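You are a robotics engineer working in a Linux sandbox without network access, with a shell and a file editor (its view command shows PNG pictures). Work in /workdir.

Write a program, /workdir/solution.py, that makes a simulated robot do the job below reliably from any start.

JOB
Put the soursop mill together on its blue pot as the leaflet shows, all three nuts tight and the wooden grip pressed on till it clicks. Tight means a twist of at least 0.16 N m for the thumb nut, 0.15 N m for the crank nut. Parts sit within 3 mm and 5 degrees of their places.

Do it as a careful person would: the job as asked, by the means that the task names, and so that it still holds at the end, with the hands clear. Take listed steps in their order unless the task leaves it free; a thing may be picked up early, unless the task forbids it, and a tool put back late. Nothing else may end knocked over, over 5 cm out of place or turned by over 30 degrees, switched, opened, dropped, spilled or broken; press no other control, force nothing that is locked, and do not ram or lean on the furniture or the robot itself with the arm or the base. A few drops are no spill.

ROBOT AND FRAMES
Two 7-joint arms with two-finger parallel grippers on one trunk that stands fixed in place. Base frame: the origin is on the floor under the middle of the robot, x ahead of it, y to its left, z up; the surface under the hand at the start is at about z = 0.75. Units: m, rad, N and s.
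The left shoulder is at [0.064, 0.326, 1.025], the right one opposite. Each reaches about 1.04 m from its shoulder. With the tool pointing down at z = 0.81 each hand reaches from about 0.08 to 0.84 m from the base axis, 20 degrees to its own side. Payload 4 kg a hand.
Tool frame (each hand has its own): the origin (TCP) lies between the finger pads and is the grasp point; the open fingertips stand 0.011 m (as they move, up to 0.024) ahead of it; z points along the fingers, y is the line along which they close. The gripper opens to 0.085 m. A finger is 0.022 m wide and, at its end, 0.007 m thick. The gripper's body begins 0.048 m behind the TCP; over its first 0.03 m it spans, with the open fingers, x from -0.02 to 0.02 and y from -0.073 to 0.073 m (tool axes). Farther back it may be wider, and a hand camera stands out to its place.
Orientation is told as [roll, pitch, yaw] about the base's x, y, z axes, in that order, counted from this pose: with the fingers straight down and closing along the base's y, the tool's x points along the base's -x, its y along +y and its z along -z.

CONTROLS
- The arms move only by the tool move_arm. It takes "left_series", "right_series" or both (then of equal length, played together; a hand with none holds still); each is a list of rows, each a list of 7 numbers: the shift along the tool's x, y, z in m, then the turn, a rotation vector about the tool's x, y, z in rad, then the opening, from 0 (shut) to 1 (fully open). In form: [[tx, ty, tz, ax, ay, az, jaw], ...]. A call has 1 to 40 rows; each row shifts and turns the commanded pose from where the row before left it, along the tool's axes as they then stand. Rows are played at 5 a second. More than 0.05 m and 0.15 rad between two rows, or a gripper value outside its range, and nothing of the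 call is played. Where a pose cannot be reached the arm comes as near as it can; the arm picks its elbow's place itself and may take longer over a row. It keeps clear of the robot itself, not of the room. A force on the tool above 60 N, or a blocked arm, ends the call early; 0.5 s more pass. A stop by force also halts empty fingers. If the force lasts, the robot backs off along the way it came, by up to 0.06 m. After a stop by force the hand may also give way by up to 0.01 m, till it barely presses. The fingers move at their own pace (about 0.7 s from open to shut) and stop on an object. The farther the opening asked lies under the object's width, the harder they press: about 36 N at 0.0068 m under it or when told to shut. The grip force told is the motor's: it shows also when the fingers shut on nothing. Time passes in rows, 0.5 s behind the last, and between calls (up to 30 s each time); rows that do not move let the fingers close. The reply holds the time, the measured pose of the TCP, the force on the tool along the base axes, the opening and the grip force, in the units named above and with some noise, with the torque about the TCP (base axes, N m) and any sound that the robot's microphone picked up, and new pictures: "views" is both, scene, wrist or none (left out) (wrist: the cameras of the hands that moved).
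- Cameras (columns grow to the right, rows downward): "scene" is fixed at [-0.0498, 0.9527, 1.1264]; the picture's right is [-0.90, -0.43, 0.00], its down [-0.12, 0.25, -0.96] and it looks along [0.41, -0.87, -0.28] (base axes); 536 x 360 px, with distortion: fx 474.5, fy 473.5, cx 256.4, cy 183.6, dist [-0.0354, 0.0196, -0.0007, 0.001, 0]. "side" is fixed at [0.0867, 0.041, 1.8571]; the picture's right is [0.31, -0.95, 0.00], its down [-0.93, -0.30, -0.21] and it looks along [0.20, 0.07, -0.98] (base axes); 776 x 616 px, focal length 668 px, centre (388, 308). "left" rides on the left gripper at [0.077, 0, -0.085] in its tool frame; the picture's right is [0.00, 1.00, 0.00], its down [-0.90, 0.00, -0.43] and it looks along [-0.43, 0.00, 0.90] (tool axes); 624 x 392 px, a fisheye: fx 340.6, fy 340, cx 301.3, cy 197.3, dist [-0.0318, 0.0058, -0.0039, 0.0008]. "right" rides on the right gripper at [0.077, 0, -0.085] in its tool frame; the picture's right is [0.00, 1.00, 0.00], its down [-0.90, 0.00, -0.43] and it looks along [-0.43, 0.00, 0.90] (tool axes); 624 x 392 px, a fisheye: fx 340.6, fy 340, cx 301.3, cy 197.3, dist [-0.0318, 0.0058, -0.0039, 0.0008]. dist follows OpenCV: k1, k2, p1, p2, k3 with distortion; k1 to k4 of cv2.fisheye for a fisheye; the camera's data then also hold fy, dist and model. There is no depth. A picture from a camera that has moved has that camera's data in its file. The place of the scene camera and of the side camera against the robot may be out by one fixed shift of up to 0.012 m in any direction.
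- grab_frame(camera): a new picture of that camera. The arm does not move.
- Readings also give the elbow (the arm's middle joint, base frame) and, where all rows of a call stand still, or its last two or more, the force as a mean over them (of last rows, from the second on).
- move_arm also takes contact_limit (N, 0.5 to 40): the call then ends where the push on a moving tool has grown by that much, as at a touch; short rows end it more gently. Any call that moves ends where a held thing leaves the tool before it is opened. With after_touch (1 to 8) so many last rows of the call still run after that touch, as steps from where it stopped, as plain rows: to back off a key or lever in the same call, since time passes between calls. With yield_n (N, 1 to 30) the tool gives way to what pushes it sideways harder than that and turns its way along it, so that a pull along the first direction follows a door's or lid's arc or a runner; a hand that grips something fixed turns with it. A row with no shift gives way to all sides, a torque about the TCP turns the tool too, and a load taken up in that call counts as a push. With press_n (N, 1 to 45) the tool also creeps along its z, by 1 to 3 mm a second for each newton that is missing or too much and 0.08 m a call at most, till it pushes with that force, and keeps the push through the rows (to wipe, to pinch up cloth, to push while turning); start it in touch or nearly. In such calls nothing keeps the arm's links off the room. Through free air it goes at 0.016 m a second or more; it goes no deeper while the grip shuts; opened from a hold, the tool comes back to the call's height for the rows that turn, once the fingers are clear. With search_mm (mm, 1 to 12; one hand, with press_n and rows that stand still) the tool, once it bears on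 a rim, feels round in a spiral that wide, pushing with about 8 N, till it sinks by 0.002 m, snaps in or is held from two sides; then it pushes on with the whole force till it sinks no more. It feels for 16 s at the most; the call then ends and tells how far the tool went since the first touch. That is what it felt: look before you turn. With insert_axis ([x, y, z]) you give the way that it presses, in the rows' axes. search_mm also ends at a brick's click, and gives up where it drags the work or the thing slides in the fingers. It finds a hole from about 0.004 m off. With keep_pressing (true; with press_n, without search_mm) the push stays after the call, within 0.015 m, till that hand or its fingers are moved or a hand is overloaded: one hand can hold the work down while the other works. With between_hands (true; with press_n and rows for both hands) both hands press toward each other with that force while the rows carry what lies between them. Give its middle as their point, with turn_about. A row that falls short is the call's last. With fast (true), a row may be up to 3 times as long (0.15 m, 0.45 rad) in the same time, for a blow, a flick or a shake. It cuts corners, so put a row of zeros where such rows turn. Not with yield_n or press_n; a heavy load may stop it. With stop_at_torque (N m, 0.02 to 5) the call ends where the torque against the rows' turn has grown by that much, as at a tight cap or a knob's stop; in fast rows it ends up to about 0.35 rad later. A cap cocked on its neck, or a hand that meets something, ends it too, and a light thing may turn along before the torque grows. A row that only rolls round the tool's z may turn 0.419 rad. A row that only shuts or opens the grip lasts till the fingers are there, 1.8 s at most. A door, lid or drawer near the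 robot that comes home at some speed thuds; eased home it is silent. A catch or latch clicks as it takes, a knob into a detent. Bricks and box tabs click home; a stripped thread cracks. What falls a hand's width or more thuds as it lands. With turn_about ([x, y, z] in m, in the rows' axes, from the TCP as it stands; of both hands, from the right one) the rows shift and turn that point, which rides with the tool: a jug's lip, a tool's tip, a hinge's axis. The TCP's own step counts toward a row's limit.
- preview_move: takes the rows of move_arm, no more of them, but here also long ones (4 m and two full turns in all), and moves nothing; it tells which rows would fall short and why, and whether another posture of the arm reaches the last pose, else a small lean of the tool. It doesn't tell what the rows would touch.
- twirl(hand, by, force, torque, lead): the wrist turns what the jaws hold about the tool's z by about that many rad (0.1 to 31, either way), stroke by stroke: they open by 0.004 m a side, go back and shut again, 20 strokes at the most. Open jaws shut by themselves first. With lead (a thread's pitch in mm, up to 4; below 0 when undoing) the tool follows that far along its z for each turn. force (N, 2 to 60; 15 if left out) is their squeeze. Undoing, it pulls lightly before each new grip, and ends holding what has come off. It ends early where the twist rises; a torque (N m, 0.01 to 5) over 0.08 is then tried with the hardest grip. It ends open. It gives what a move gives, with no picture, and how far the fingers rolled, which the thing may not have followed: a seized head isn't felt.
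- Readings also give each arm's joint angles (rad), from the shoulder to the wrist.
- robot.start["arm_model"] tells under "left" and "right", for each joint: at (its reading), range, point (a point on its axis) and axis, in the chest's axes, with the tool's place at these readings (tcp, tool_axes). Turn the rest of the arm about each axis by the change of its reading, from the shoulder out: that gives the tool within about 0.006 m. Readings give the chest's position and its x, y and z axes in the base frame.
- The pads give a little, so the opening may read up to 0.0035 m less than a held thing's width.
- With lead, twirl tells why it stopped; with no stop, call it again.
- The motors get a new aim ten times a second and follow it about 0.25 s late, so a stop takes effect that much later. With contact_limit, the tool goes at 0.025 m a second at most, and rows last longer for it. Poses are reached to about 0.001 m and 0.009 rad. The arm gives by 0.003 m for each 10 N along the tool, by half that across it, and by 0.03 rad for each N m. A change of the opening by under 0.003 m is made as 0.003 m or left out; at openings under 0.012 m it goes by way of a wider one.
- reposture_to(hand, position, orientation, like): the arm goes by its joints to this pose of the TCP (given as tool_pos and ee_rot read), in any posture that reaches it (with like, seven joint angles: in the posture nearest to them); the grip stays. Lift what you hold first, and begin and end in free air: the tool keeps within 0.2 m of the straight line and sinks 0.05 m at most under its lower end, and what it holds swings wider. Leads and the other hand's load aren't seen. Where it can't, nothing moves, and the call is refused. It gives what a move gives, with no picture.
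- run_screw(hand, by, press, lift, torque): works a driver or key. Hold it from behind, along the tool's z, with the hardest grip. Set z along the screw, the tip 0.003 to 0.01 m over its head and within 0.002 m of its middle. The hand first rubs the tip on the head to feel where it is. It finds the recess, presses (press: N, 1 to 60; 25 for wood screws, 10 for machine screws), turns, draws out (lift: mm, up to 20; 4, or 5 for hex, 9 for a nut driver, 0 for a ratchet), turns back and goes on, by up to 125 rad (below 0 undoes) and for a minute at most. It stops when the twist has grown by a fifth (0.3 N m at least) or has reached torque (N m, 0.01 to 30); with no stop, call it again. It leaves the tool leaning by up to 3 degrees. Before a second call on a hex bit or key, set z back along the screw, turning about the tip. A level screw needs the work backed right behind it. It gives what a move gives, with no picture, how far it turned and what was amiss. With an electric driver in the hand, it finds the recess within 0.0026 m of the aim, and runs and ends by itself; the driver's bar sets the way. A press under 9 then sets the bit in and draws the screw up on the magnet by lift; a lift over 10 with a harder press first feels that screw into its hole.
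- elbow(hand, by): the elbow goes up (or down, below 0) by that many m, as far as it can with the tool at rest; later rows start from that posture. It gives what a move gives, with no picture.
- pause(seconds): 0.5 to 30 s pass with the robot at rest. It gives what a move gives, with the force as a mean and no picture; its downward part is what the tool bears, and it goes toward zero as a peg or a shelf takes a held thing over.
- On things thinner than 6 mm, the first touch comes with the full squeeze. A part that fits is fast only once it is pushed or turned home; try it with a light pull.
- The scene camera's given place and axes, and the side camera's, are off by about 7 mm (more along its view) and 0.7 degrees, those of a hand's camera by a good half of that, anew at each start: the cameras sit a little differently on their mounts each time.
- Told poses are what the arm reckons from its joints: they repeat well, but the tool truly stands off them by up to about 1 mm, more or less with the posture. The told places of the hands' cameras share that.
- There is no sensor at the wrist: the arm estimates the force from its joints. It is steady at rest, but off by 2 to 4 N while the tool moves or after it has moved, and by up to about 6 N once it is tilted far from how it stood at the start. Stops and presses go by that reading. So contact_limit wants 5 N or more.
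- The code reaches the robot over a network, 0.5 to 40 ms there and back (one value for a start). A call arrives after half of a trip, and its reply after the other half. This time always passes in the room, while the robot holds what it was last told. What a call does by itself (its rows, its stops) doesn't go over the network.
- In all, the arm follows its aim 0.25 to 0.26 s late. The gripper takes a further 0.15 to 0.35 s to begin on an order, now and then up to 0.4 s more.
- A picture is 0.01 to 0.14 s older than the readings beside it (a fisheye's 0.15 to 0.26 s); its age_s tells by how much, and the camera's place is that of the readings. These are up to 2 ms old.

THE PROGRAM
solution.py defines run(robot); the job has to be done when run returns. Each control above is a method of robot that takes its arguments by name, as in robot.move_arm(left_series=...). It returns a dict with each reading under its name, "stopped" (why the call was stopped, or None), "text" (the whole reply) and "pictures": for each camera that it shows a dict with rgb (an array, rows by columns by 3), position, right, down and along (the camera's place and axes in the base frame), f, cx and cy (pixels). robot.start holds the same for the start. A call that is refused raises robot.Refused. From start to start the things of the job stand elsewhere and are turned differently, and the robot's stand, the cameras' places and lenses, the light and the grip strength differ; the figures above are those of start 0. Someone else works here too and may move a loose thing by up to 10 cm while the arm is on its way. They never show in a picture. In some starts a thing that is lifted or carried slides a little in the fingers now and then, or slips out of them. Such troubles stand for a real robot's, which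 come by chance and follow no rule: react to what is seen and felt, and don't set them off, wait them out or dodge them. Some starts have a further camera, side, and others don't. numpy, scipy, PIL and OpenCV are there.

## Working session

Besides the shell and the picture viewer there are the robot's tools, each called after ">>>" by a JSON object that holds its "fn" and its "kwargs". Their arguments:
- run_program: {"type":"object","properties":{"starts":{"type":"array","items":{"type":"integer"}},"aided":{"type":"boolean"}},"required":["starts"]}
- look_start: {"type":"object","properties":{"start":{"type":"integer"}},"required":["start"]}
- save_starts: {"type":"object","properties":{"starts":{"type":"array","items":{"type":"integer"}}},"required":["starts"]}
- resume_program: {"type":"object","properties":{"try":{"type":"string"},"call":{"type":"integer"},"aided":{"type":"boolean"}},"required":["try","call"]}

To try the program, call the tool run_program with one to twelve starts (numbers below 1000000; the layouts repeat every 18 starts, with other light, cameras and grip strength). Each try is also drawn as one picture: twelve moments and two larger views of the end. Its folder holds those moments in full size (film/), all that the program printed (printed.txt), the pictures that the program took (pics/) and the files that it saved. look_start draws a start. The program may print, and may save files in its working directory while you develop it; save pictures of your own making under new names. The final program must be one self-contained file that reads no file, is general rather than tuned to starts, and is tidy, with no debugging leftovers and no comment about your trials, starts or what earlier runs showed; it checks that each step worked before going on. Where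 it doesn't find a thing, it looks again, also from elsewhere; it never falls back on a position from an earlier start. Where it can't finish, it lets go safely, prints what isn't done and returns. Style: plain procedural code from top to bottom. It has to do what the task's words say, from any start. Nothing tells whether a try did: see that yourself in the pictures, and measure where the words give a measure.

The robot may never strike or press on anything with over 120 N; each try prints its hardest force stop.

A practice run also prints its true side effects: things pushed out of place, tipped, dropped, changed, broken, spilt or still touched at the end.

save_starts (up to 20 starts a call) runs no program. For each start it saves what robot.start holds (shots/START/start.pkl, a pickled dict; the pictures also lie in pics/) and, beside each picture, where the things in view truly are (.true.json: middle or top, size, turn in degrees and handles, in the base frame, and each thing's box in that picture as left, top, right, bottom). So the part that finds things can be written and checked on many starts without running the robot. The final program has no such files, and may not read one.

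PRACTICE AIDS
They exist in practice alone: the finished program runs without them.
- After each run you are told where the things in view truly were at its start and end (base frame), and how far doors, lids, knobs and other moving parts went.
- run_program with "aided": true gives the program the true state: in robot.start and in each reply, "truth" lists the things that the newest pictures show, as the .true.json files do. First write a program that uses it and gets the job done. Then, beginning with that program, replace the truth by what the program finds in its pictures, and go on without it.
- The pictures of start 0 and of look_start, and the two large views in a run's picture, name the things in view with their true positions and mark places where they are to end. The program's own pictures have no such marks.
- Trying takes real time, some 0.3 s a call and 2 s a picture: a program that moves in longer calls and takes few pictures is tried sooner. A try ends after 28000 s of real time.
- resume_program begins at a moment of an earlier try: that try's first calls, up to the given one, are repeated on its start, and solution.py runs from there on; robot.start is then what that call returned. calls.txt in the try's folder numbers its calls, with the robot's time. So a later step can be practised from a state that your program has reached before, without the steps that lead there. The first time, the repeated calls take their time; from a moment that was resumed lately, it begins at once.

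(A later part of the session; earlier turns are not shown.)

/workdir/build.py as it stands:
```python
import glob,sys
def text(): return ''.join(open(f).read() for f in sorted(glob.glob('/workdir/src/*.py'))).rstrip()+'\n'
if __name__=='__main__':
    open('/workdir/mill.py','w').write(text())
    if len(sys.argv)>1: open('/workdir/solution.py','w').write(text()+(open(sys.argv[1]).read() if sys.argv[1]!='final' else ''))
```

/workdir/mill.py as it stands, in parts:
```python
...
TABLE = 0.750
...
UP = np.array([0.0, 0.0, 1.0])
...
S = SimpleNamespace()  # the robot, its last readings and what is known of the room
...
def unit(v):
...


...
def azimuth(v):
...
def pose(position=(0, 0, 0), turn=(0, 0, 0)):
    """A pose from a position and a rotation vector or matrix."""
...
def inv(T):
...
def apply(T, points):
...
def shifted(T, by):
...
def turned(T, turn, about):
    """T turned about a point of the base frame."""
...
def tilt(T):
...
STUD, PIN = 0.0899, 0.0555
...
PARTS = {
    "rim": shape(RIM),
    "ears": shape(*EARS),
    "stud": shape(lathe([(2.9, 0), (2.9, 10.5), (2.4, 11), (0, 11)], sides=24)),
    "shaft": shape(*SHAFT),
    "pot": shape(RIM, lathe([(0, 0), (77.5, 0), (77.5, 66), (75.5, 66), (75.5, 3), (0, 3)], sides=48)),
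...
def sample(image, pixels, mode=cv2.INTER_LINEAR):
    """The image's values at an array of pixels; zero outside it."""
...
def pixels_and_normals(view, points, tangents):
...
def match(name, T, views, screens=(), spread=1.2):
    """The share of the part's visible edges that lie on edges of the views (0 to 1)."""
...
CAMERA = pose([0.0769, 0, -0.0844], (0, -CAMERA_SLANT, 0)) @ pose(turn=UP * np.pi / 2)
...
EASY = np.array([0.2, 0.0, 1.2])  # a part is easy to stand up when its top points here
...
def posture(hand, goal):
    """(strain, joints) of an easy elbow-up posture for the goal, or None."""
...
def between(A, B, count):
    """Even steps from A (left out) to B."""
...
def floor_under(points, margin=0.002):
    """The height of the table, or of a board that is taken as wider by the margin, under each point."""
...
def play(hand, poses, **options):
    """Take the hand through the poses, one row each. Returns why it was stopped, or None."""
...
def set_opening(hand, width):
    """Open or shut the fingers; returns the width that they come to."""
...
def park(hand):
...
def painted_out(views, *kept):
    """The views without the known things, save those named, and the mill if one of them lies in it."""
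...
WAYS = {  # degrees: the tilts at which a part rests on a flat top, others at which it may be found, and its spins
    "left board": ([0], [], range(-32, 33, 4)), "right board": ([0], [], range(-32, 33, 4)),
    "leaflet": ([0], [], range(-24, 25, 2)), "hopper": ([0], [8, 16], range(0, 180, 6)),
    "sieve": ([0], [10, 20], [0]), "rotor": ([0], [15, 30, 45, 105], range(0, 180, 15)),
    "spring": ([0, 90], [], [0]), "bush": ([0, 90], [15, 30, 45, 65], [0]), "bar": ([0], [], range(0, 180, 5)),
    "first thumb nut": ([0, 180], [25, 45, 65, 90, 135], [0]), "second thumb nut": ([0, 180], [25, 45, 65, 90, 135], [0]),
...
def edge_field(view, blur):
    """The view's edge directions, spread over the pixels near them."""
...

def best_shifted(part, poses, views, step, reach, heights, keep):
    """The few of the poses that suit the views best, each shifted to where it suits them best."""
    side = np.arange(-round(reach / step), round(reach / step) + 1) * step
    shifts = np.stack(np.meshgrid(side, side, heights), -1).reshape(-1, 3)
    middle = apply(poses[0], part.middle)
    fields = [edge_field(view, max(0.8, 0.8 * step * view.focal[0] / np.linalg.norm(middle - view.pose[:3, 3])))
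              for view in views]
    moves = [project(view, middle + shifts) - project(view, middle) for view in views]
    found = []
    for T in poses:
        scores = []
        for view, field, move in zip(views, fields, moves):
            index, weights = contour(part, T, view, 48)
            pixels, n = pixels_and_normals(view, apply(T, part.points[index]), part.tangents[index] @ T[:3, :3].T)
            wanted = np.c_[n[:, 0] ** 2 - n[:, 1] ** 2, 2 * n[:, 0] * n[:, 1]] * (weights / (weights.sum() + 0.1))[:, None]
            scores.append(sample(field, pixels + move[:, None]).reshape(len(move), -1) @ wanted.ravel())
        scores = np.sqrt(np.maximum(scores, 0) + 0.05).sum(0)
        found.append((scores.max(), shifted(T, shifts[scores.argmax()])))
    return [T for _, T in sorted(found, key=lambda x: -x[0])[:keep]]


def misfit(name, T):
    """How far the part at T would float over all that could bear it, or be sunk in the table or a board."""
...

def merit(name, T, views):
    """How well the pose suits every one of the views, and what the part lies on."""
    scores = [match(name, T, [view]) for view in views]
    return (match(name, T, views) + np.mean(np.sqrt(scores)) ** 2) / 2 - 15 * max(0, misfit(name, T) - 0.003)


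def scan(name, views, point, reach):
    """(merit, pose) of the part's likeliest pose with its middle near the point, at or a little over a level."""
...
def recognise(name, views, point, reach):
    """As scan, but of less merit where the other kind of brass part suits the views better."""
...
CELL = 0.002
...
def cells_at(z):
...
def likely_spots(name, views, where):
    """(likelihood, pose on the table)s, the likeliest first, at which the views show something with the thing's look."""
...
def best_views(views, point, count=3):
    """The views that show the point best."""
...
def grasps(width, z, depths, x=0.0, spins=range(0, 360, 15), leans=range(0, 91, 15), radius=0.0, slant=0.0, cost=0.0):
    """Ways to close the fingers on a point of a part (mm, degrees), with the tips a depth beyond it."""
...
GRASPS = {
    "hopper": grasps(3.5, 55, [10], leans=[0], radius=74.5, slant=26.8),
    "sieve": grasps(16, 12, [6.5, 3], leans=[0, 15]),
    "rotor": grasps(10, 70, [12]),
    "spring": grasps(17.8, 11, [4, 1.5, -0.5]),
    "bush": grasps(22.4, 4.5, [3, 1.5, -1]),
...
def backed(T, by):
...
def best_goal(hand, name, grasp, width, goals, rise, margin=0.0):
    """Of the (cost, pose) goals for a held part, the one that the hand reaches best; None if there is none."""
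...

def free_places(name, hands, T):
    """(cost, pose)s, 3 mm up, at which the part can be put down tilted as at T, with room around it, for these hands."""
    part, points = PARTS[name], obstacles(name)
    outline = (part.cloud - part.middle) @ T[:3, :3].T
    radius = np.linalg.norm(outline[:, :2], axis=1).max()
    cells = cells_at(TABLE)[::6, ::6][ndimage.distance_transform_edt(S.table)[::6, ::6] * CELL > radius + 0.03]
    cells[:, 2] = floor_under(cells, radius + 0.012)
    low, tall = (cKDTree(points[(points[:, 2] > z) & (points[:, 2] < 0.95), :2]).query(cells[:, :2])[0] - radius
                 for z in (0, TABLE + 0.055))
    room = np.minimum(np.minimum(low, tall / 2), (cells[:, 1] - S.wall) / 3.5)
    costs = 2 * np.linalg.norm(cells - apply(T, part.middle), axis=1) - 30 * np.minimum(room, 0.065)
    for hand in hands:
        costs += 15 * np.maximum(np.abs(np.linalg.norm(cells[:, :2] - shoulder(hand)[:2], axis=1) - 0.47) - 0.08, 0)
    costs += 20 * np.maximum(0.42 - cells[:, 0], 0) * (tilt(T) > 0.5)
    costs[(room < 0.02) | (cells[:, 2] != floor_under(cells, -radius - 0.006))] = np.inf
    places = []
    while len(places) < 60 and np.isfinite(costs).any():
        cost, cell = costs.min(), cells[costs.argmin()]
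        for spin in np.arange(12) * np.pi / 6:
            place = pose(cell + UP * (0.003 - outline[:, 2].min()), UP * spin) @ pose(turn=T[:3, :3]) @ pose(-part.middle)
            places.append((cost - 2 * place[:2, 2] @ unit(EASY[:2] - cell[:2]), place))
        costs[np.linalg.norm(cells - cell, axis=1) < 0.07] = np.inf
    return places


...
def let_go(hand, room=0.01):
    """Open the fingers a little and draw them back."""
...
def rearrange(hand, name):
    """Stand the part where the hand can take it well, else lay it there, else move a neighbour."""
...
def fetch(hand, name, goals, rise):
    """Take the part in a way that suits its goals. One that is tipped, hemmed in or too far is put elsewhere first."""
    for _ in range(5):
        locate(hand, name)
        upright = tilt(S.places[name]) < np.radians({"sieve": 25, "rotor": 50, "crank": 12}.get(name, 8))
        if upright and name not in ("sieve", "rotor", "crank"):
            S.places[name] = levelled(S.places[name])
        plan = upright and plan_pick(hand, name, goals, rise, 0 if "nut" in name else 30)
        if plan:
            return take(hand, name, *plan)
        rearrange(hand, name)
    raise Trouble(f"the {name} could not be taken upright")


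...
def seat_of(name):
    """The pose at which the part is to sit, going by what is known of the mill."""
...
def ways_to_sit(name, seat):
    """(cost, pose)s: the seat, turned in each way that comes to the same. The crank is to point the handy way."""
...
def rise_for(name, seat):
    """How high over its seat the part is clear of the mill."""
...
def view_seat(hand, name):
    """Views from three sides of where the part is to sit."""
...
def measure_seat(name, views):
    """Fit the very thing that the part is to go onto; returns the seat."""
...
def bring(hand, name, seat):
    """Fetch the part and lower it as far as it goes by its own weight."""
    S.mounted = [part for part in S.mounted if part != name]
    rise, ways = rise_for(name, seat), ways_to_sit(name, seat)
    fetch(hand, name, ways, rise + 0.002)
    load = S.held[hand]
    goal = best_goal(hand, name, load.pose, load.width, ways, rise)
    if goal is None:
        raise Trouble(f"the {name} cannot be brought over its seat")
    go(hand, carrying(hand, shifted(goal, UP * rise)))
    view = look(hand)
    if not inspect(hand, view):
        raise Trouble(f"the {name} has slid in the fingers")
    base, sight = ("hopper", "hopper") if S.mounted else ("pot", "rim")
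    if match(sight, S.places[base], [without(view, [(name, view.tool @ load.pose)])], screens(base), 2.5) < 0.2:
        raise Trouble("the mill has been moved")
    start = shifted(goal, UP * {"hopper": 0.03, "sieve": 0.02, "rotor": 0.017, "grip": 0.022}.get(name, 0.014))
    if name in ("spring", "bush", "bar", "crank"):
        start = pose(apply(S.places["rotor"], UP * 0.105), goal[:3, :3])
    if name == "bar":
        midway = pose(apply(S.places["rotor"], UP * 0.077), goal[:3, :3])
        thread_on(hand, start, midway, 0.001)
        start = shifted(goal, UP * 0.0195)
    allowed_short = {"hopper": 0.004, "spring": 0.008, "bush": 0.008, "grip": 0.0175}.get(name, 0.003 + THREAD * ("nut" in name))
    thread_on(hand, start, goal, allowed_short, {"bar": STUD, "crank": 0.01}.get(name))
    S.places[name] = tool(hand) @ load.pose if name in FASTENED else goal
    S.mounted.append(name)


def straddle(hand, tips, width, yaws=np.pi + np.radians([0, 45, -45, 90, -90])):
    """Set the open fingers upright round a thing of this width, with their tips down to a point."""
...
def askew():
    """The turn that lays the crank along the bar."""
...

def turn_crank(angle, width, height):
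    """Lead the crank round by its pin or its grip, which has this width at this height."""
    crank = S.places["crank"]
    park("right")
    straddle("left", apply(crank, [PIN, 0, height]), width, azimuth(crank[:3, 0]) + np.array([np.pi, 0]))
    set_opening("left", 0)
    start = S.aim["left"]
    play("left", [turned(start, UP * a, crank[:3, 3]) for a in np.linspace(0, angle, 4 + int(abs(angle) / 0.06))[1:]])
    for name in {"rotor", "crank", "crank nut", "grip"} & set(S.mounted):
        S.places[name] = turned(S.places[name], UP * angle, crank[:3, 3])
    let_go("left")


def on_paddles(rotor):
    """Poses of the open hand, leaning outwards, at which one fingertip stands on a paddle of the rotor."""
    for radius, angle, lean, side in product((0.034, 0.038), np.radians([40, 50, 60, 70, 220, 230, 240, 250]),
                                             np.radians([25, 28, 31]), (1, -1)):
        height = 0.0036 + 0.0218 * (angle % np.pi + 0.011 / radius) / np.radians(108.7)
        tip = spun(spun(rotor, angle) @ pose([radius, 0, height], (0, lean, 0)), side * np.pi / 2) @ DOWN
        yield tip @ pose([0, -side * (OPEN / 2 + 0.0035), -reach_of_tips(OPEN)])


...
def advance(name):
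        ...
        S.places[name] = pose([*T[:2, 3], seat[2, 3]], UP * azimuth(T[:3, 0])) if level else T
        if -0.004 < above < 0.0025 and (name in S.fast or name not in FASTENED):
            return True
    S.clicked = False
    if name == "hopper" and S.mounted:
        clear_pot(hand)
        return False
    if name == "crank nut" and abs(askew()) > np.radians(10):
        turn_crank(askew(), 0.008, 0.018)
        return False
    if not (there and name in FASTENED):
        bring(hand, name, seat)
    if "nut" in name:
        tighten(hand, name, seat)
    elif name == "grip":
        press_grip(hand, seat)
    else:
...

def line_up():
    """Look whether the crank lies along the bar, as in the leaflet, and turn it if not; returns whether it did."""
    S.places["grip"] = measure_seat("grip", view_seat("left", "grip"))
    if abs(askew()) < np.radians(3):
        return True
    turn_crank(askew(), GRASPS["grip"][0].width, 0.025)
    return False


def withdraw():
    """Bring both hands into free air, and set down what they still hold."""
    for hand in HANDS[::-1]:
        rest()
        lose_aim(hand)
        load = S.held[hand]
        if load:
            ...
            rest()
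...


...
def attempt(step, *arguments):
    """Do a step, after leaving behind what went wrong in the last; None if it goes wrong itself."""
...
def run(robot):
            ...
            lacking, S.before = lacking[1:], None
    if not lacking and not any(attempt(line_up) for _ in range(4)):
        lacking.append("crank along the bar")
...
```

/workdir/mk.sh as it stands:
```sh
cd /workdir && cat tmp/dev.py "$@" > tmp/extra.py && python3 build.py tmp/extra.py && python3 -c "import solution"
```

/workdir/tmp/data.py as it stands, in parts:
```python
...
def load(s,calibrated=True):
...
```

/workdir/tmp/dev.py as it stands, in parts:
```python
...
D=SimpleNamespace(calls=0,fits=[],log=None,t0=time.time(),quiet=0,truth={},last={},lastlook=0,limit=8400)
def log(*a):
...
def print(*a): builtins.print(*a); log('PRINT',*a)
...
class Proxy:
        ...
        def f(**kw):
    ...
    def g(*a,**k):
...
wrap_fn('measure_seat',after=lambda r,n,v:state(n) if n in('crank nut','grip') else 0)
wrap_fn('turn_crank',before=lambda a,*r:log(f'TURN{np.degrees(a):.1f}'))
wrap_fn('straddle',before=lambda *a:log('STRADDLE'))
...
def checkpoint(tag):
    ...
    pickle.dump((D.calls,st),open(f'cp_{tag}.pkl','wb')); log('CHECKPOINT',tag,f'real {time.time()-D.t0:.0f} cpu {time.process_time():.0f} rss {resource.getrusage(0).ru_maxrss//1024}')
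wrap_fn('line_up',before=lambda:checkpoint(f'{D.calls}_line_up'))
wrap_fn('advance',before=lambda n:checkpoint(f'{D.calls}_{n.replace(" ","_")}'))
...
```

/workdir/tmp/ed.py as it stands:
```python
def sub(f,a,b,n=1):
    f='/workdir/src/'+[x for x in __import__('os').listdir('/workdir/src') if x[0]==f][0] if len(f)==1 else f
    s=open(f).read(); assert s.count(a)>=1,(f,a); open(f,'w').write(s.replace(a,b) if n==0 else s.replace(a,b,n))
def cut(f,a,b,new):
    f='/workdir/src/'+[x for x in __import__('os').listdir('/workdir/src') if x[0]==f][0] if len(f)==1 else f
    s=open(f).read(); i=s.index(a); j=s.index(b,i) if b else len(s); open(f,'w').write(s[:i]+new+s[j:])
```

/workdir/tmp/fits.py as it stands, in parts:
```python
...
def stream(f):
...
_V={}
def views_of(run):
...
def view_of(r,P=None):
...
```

View /workdir/tmp/m.png

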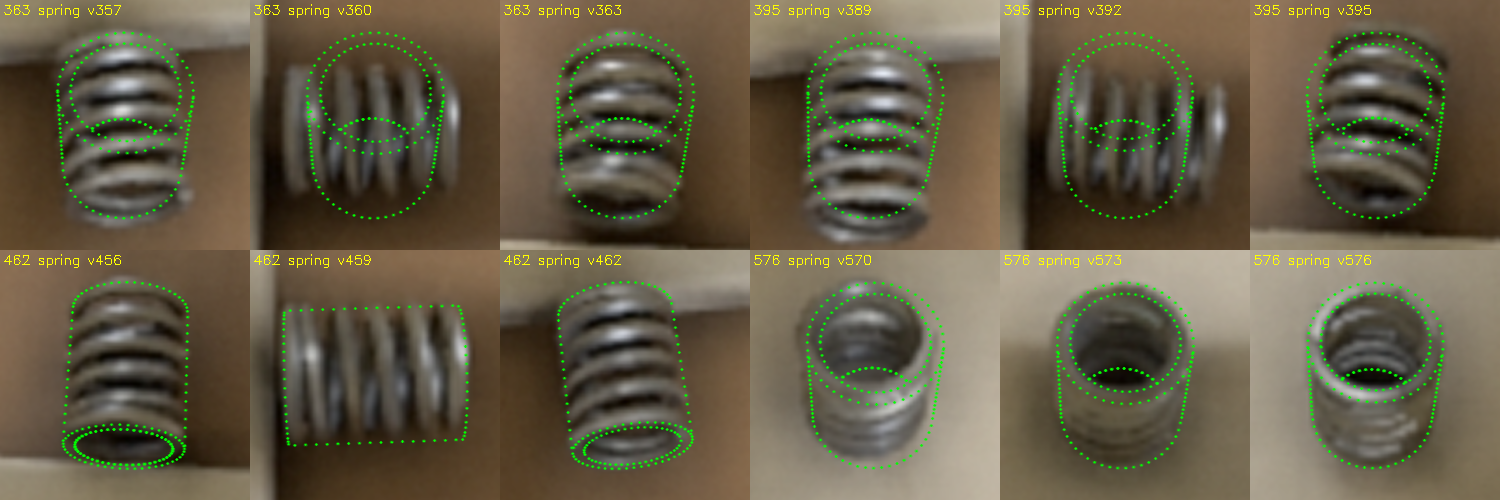

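```bash
cd /workdir && sed -n '/^def edge_directions/,/^def /p' src/d_vision.py; cat > tmp/e1.py <<'EOF'
from ed import *
sub('h','''def merit(name, T, views):''','''def along_coils(T, view):
    """How well the edges that the view shows on the spring run round its axis (-1 to 1)."""
    points = apply(T, PARTS["spring"].cloud)
    pixels, n = pixels_and_normals(view, points, unit(np.cross(T[:3, 2], points - T[:3, 3])))
    return (sample(edge_field(view, 1.0), pixels) * doubled(n)).sum(1).mean()


def merit(name, T, views):''')
sub('h','''    return (match(name, T, views) + np.mean(np.sqrt(scores)) ** 2) / 2 - 15 * max(0, misfit(name, T) - 0.003)''','''    crossed = max(0, 0.15 - min(along_coils(T, view) for view in views)) if name == "spring" else 0
    return (match(name, T, views) + np.mean(np.sqrt(scores)) ** 2 - crossed) / 2 - 15 * max(0, misfit(name, T) - 0.003)''')
sub('h','''np.c_[n[:, 0] ** 2 - n[:, 1] ** 2, 2 * n[:, 0] * n[:, 1]] * (weights''','''doubled(n) * (weights''')
sub('h','''def best_shifted''','''def doubled(normals):
    """Directions in a picture with their angles doubled, as its edges are told."""
    x, y = normals.T
    return np.c_[x ** 2 - y ** 2, 2 * x * y]


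def best_shifted''')
# hopper facets, crank nut lean
sub('i','''grasps(3.5, 55, [10], leans=[0], radius=74.5, slant=26.8)''','''grasps(3.2, 55, [10], spins=np.arange(11.25, 360, 22.5), leans=[0], radius=74.5, slant=26.8)''')
sub('i','''0 if "nut" in name else 30''','''0 if "thumb nut" in name else 30''')
# places
sub('i','''def free_places''','''def can_stand(hand, name, T):
    """Whether the hand reaches the part, which lies on its side at T, in a way by which it can stand it up."""
    ways = [T @ grasp.pose for grasp in GRASPS[name] if grasp.pose[2, 2] < -0.49 and grasp.pose[2, 0] > 0]
    return bool(ways) and posture(hand, backed(min(ways, key=lambda way: way[2, 2]), 0.06)) is not None


def free_places''')
sub('i','''    radius = np.linalg.norm(outline[:, :2], axis=1).max()
    cells = cells_at(TABLE)[::6, ::6][ndimage.distance_transform_edt(S.table)[::6, ::6] * CELL > radius + 0.03]
    cells[:, 2] = floor_under(cells, radius + 0.012)''','''    radii = np.linalg.norm(outline[:, :2], axis=1)
    radius, foot = radii.max(), radii[outline[:, 2] < outline[:, 2].min() + 0.011].max()
    cells = cells_at(TABLE)[::6, ::6][ndimage.distance_transform_edt(S.table)[::6, ::6] * CELL > foot + 0.03]
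    cells[:, 2] = floor_under(cells, foot + 0.012)''')
sub('i','floor_under(cells, -radius - 0.006))','floor_under(cells, -foot - 0.006))')
sub('i','''    costs = 2 * np.linalg.norm(cells - apply(T, part.middle), axis=1) - 30 * np.minimum(room, 0.065)
''','''    away = np.linalg.norm((cells - apply(T, part.middle))[:, :2], axis=1)
    costs = 2 * away + 2 * (away < 0.05) * (tilt(T) > 1) - 30 * np.minimum(room, 0.065)
''')
sub('i','''            places.append((cost - 2 * place[:2, 2] @ unit(EASY[:2] - cell[:2]), place))''','''            awkward = tilt(T) > 1 and not any(can_stand(hand, name, place) for hand in hands)
            places.append((cost + 5 * awkward - 2 * place[:2, 2] @ unit(EASY[:2] - cell[:2]), place))''')
EOF
PYTHONPATH=tmp python3 tmp/e1.py; python3 build.py; cat > tmp/q4.py <<'EOF'
import sys; sys.path.insert(0,'/workdir/tmp')
from fits import *
import mill,re,glob
for run in sorted(glob.glob('/workdir/runs/038*')):
    L=open(run+'/log.txt').read().split('\n'); calls=[int(l[1:].split()[0]) for l in L if 'recognise spring' in l]
    if not calls: continue
    vars(S).update(pickle.load(open(run+'/cp_end.pkl','rb'))[1]); done=set()
    for c,name,T,vs in stream(run+'/fits.pkl'):
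        if name!='spring' or c not in calls or c in done: continue
        done.add(c); R=[views_of(run)[id[1]] for id,P in vs]
        S.places=dict(R[-1]['places']); V=[view_of(r,P) for r,(id,P) in zip(R,vs)]
        t=[x for r in R for x in r['truth'] if x['name']=='coil spring']
        V=painted_out(V,'spring'); out=''
        for lean in (0,90):
            WAYS['spring']=([lean],[],[0]); m,X=scan('spring',V,apply(T,PARTS['spring'].middle),0.012)
            out+=f' | {lean}: {m:.2f} coils {np.array([along_coils(X,v) for v in V]).round(2)}'
        print(run[-2:],c,'true',t[0]['tilt'] if t else '?',out,flush=True)
    import fits; fits._V.clear()
EOF
python3 tmp/q4.py
```

```text
def edge_directions(image):
    """For each pixel, the doubled direction of its edge, as a vector that is short where there is none."""
    gx, gy = (cv2.Sobel(image, cv2.CV_32F, *order, scale=1 / 8) for order in ((1, 0), (0, 1)))
    xx, yy, xy, light = (values @ np.ones(3, np.float32) for values in (gx * gx, gy * gy, gx * gy, image))
    return np.dstack([xx - yy, 2 * xy]) / (xx + yy + (light / 60 + 2) ** 2)[..., None]


def make_view(picture, at, mount):
54 77 true 0  | 0: 0.48 coils [0.19 0.32 0.34] | 90: 0.22 coils [0.23 0.03 0.01]
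54 281 true 0  | 0: 0.50 coils [0.27 0.27 0.29] | 90: 0.23 coils [0.03 0.18 0.07]
55 77 true 0  | 0: 0.40 coils [0.27 0.22 0.38] | 90: 0.15 coils [0.14 0.1  0.04]
56 324 true 0  | 0: 0.53 coils [0.29 0.28 0.31] | 90: 0.23 coils [-0.04  0.17 -0.02]
68 283 true 0  | 0: 0.46 coils [0.3  0.3  0.28] | 90: 0.25 coils [ 0.01  0.15 -0.  ]
69 112 true 90  | 0: 0.32 coils [0.12 0.06 0.18] | 90: 0.25 coils [0.2  0.26 0.24]
69 363 true 90  | 0: 0.32 coils [0.19 0.06 0.13] | 90: 0.34 coils [0.21 0.3  0.23]
69 395 true 90  | 0: 0.36 coils [0.15 0.09 0.19] | 90: 0.37 coils [0.24 0.27 0.25]
69 427 true 90  | 0: 0.38 coils [0.18 0.06 0.16] | 90: 0.41 coils [0.22 0.31 0.23]
69 462 true 90  | 0: 0.36 coils [0.14 0.07 0.14] | 90: 0.42 coils [0.23 0.34 0.25]
69 537 true 90  | 0: 0.30 coils [0.1  0.12 0.12] | 90: 0.40 coils [0.27 0.22 0.23]
69 576 true 180  | 0: 0.40 coils [0.21 0.24 0.29] | 90: 0.15 coils [ 0.13 -0.03  0.19]
70 285 true 0  | 0: 0.37 coils [0.23 0.24 0.15] | 90: 0.18 coils [0.07 0.07 0.04]
71 362 true 0  | 0: 0.47 coils [0.22 0.25 0.29] | 90: 0.23 coils [0.11 0.03 0.15]
75 77 true 0  | 0: 0.50 coils [0.23 0.31 0.36] | 90: 0.23 coils [-0.03  0.1   0.05]
75 285 true 0  | 0: 0.48 coils [0.31 0.27 0.26] | 90: 0.20 coils [ 0.17 -0.01  0.13]
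76 320 true 0  | 0: 0.54 coils [0.27 0.3  0.32] | 90: 0.19 coils [ 0.04  0.14 -0.  ]
80 281 true 0  | 0: 0.46 coils [0.26 0.28 0.3 ] | 90: 0.22 coils [ 0.13 -0.02  0.2 ]
81 278 true 0  | 0: 0.49 coils [0.31 0.28 0.28] | 90: 0.18 coils [0.1  0.02 0.08]
84 287 true 0  | 0: 0.46 coils [0.32 0.27 0.26] | 90: 0.15 coils [ 0.15 -0.01  0.13]
```

```bash
cd /workdir && cat > tmp/e1.py <<'EOF'
from ed import *
sub('h','''    crossed = max(0, 0.15 - min(along_coils(T, view) for view in views)) if name == "spring" else 0
    return (match(name, T, views) + np.mean(np.sqrt(scores)) ** 2 - crossed) / 2 - 15''','''    coils = min(along_coils(T, view) for view in views) - 0.15 if name == "spring" else 0
    return (match(name, T, views) + np.mean(np.sqrt(scores)) ** 2) / 2 + coils - 15''')
EOF
PYTHONPATH=tmp python3 tmp/e1.py; python3 build.py; cat > tmp/q4.py <<'EOF'
import sys; sys.path.insert(0,'/workdir/tmp')
from fits import *
import mill,re,glob,fits
for run in sorted(glob.glob('/workdir/runs/038*')):
    cp=sorted(glob.glob(run+'/cp_*_hopper.pkl'),key=lambda f:int(f.split('cp_')[1].split('_')[0]))[0]
    vars(S).update(pickle.load(open(cp,'rb'))[1])
    R=[r for c,r in views_of(run).items() if c<40 and not r['places']]
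    V=[view_of(r,r['reading']@CAMERA@S.mount[r['id'][2]]) for r in R]
    t=[x for r in R for x in r['truth'] if x['name']=='coil spring'][0]
    first=[r for c,r in views_of(run).items() if 'grip' in r['places']][0]; S.places=dict(first['places'])
    S.places.pop('spring',None); U=painted_out(V); out=''
    for likely,spot in likely_spots('spring',U,S.table)[:3]:
        point=apply(spot,UP*0.017); near=best_views(U,point); m,X=recognise('spring',near,point,0.012)
        out+=f' | l{likely:.1f} e{np.linalg.norm(apply(X,PARTS["spring"].middle)-t["centre"])*1000:.0f} m{m:.2f} t{np.degrees(tilt(X)):.0f} {np.array([along_coils(X,v) for v in near]).round(2)}'
    print(run[-2:],len(V),'true',t['tilt'],out,flush=True); fits._V.clear()
EOF
python3 tmp/q4.py
```

```text
54 10 true 0  | l1.0 e1 m0.68 t0 [0.35 0.3  0.32]
55 10 true 0  | l1.0 e2 m0.64 t0 [0.34 0.32 0.29]
56 10 true 0  | l1.0 e2 m0.70 t0 [0.39 0.35 0.22]
68 10 true 0  | l1.0 e1 m0.59 t0 [0.28 0.28 0.16]
69 10 true 90  | l1.0 e3 m0.37 t0 [0.06 0.11 0.07]
70 10 true 0  | l1.0 e1 m0.51 t0 [0.35 0.21 0.19]
71 10 true 0  | l1.0 e1 m0.60 t0 [0.38 0.32 0.17]
75 10 true 0  | l1.0 e1 m0.82 t0 [0.45 0.28 0.26]
76 10 true 0  | l1.0 e2 m0.67 t0 [0.37 0.28 0.28] | l0.5 e321 m0.16 t90 [0.01 0.03 0.  ]
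80 10 true 0  | l1.0 e2 m0.55 t0 [0.42 0.18 0.22]
81 10 true 0  | l1.0 e1 m0.68 t0 [0.39 0.32 0.22] | l0.7 e804 m0.01 t90 [ 0.1  -0.03 -0.04] | l0.6 e859 m0.16 t90 [ 0.02 -0.  ]
84 10 true 0  | l1.0 e2 m0.67 t0 [0.43 0.33 0.29]
```

```bash
cd /workdir && cat > tmp/e1.py <<'EOF'
from ed import *
cut('j','def turn_crank','def on_paddles','''def turn_crank(width, height):
    """Lead the crank round by its pin or its grip, which has this width at this height, till it lies along the bar.

    Once the crank is fast, this also sets the rotor upright in its play.
    """
    crank, angle = S.places["crank"], askew()
    park("right")
    straddle("left", apply(crank, [PIN, 0, height]), width, azimuth(crank[:3, 0]) + np.array([np.pi, 0]))
    set_opening("left", 0)
    start, goal = S.aim["left"], turned(crank, UP * angle, crank[:3, 3])
    poses = [turned(start, UP * a, crank[:3, 3]) for a in np.linspace(0, angle, 4 + int(abs(angle) / 0.06))[1:]]
    if "crank nut" in S.fast:
        goal = pose([*S.places["hopper"][:2, 3], crank[2, 3]], UP * azimuth(goal[:3, 0]))
        poses += between(poses[-1], goal @ inv(crank) @ start, 5)
    play("left", poses)
    for name in {"rotor", "crank", "crank nut", "grip"} & set(S.mounted):
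        S.places[name] = goal @ inv(crank) @ S.places[name]
    let_go("left")


''')
cut('j','def line_up','def withdraw','''def line_up(again):
    """Lay the crank along the bar, as in the leaflet; returns whether it was seen to lie so after that."""
    S.places["grip"] = measure_seat("grip", view_seat("left", "grip"))
    aside = np.linalg.norm((S.places["crank"] - S.places["hopper"])[:2, 3])
    if again and abs(askew()) < np.radians(3) and aside < 0.0015 + 0.0005 * again:
        return True
    turn_crank(GRASPS["grip"][0].width, 0.025)
    return False


''')
sub('j','turn_crank(askew(), 0.008, 0.018)','turn_crank(0.008, 0.018)')
sub('j','attempt(line_up) for _ in range(4)','attempt(line_up, again) for again in range(5)')
sub('j','{"hopper": 0.004, "spring"','{"spring"')
sub('/workdir/tmp/dev.py',"lambda a,*r:log(f'TURN{np.degrees(a):.1f}')","lambda *r:log(f'TURN{np.degrees(askew()):.1f}',((S.places['crank']-S.places['hopper'])[:2,3]*1000).round(1),show(S.places['crank']))")
sub('/workdir/tmp/dev.py',"before=lambda:checkpoint(f'{D.calls}_line_up')","before=lambda a:checkpoint(f'{D.calls}_line_up')")
EOF
PYTHONPATH=tmp python3 tmp/e1.py; sh mk.sh; python3 tmp/lint.py; cat > tmp/q2.py <<'EOF'
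import sys,glob,json,pickle,collections,time; sys.path.insert(0,'/workdir')
from mill import *
import mill
def show(T): return f'{(T[:3,3]*1000).round(0)} tilt {np.degrees(tilt(T)):.1f}@{np.degrees(azimuth(T[:3,2])):.0f} yaw {np.degrees(azimuth(T[:3,0])):.1f}'
def take(h,n,g,o): print('  take',h,n,round(np.degrees(np.pi-tilt(g.pose)))); S.held[h]=SimpleNamespace(name=n,pose=inv(g.pose),width=g.width); S.places.pop(n)
def set_down(h,places):
    l=S.held[h]; goal=best_goal(h,l.name,l.pose,l.width,places,0.05); S.places[l.name]=shifted(goal,-UP*0.003); S.held[h]=None; print('  down',show(goal))
mill.take,mill.set_down,mill.locate=take,set_down,lambda h,n:0
def load(p): vars(S).update(pickle.load(open('/workdir/runs/'+p,'rb'))[1]); print(p)
def get(hand,n):
    t=time.time(); seat=seat_of(n)
    try: fetch(hand,n,ways_to_sit(n,seat),rise_for(n,seat)+0.002)
    except Trouble as e: print(e)
    print('  time',round(time.time()-t))
load('038_start55/cp_179_hopper.pkl'); rearrange('left','hopper'); get('left','hopper')
load('038_start70/cp_591_crank.pkl'); get('right','crank')
load('038_start70/cp_763_crank.pkl'); get('right','crank')
load('038_start80/cp_841_crank_nut.pkl'); get('right','crank nut')
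for a in (0,2,4):
  load('038_start80/cp_841_crank_nut.pkl'); S.places['crank nut']=pose(S.places['crank nut'][:3,3]+UP*0.0195,UP*a)@pose(turn=(0,np.radians(170),0)); get('right','crank nut')
  load('034_start62/cp_583_first_thumb_nut.pkl'); n='first thumb nut'; S.places[n]=pose([0.36,0.476,0.774],UP*a)@pose(turn=(0,np.radians(179.9),0)); get('left',n)
EOF
python3 tmp/q2.py
```

```text
unused []
S attrs ['aim', 'arms', 'before', 'chance', 'clicked', 'fast', 'held', 'mount', 'mounted', 'now', 'opening', 'places', 'resting', 'robot', 'samples', 'searches', 'table', 'troubled', 'wall', 'wrong']
lines 1867 longest 140
038_start55/cp_179_hopper.pkl
  take left hopper 27
  down [512. 544. 753.] tilt 0.0@120 yaw 131.7
  take left hopper 27
  time 0
038_start70/cp_591_crank.pkl
  take right crank 90
  down [ 443. -111.  768.] tilt 82.4@150 yaw -120.9
  take right crank 45
  down [ 407. -100.  753.] tilt 0.0@90 yaw -96.0
  take right crank 0
  time 1
038_start70/cp_763_crank.pkl
  take right crank 90
  down [ 520. -523.  769.] tilt 90.0@119 yaw -150.8
  take right crank 60
  down [ 519. -439.  761.] tilt 0.0@-121 yaw 53.3
  take right crank 0
  time 2
038_start80/cp_841_crank_nut.pkl
  take right crank nut 15
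  time 7
038_start80/cp_841_crank_nut.pkl
  take right crank nut 150
  down [436. -60. 768.] tilt 90.0@150 yaw 60.0
  take right crank nut 45
  down [416. -56. 753.] tilt 0.0@90 yaw 180.0
  take right crank nut 15
  time 7
034_start62/cp_583_first_thumb_nut.pkl
  take left first thumb nut 150
  down [512. 576. 765.] tilt 90.0@-90 yaw 180.0
  take left first thumb nut 30
  down [512. 580. 753.] tilt 0.0@90 yaw 180.0
  take left first thumb nut 0
  time 1
038_start80/cp_841_crank_nut.pkl
  take right crank nut 135
  down [437. -57. 768.] tilt 90.0@175 yaw 84.6
  take right crank nut 45
  down [368.   4. 753.] tilt 0.0@85 yaw 174.6
  take right crank nut 15
  time 7
034_start62/cp_583_first_thumb_nut.pkl
  take left first thumb nut 150
  down [429. 612. 765.] tilt 90.0@-95 yaw 174.6
  take left first thumb nut 45
  down [428. 616. 753.] tilt 0.0@85 yaw 174.6
  take left first thumb nut 0
  time 1
038_start80/cp_841_crank_nut.pkl
  take right crank nut 120
  down [437. -58. 768.] tilt 90.0@169 yaw 79.2
  take right crank nut 45
  down [368.   4. 753.] tilt 0.0@79 yaw 169.2
  take right crank nut 15
  time 7
034_start62/cp_583_first_thumb_nut.pkl
  take left first thumb nut 150
  down [526. 480. 773.] tilt 90.0@-101 yaw -10.8
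  take left first thumb nut 45
  down [596. 448. 761.] tilt 0.0@-71 yaw 76.5
  take left first thumb nut 0
  time 1
```

```bash
cd /workdir; rm -f runs/038*/views.pkl.bak
```

```text
(no output)
```

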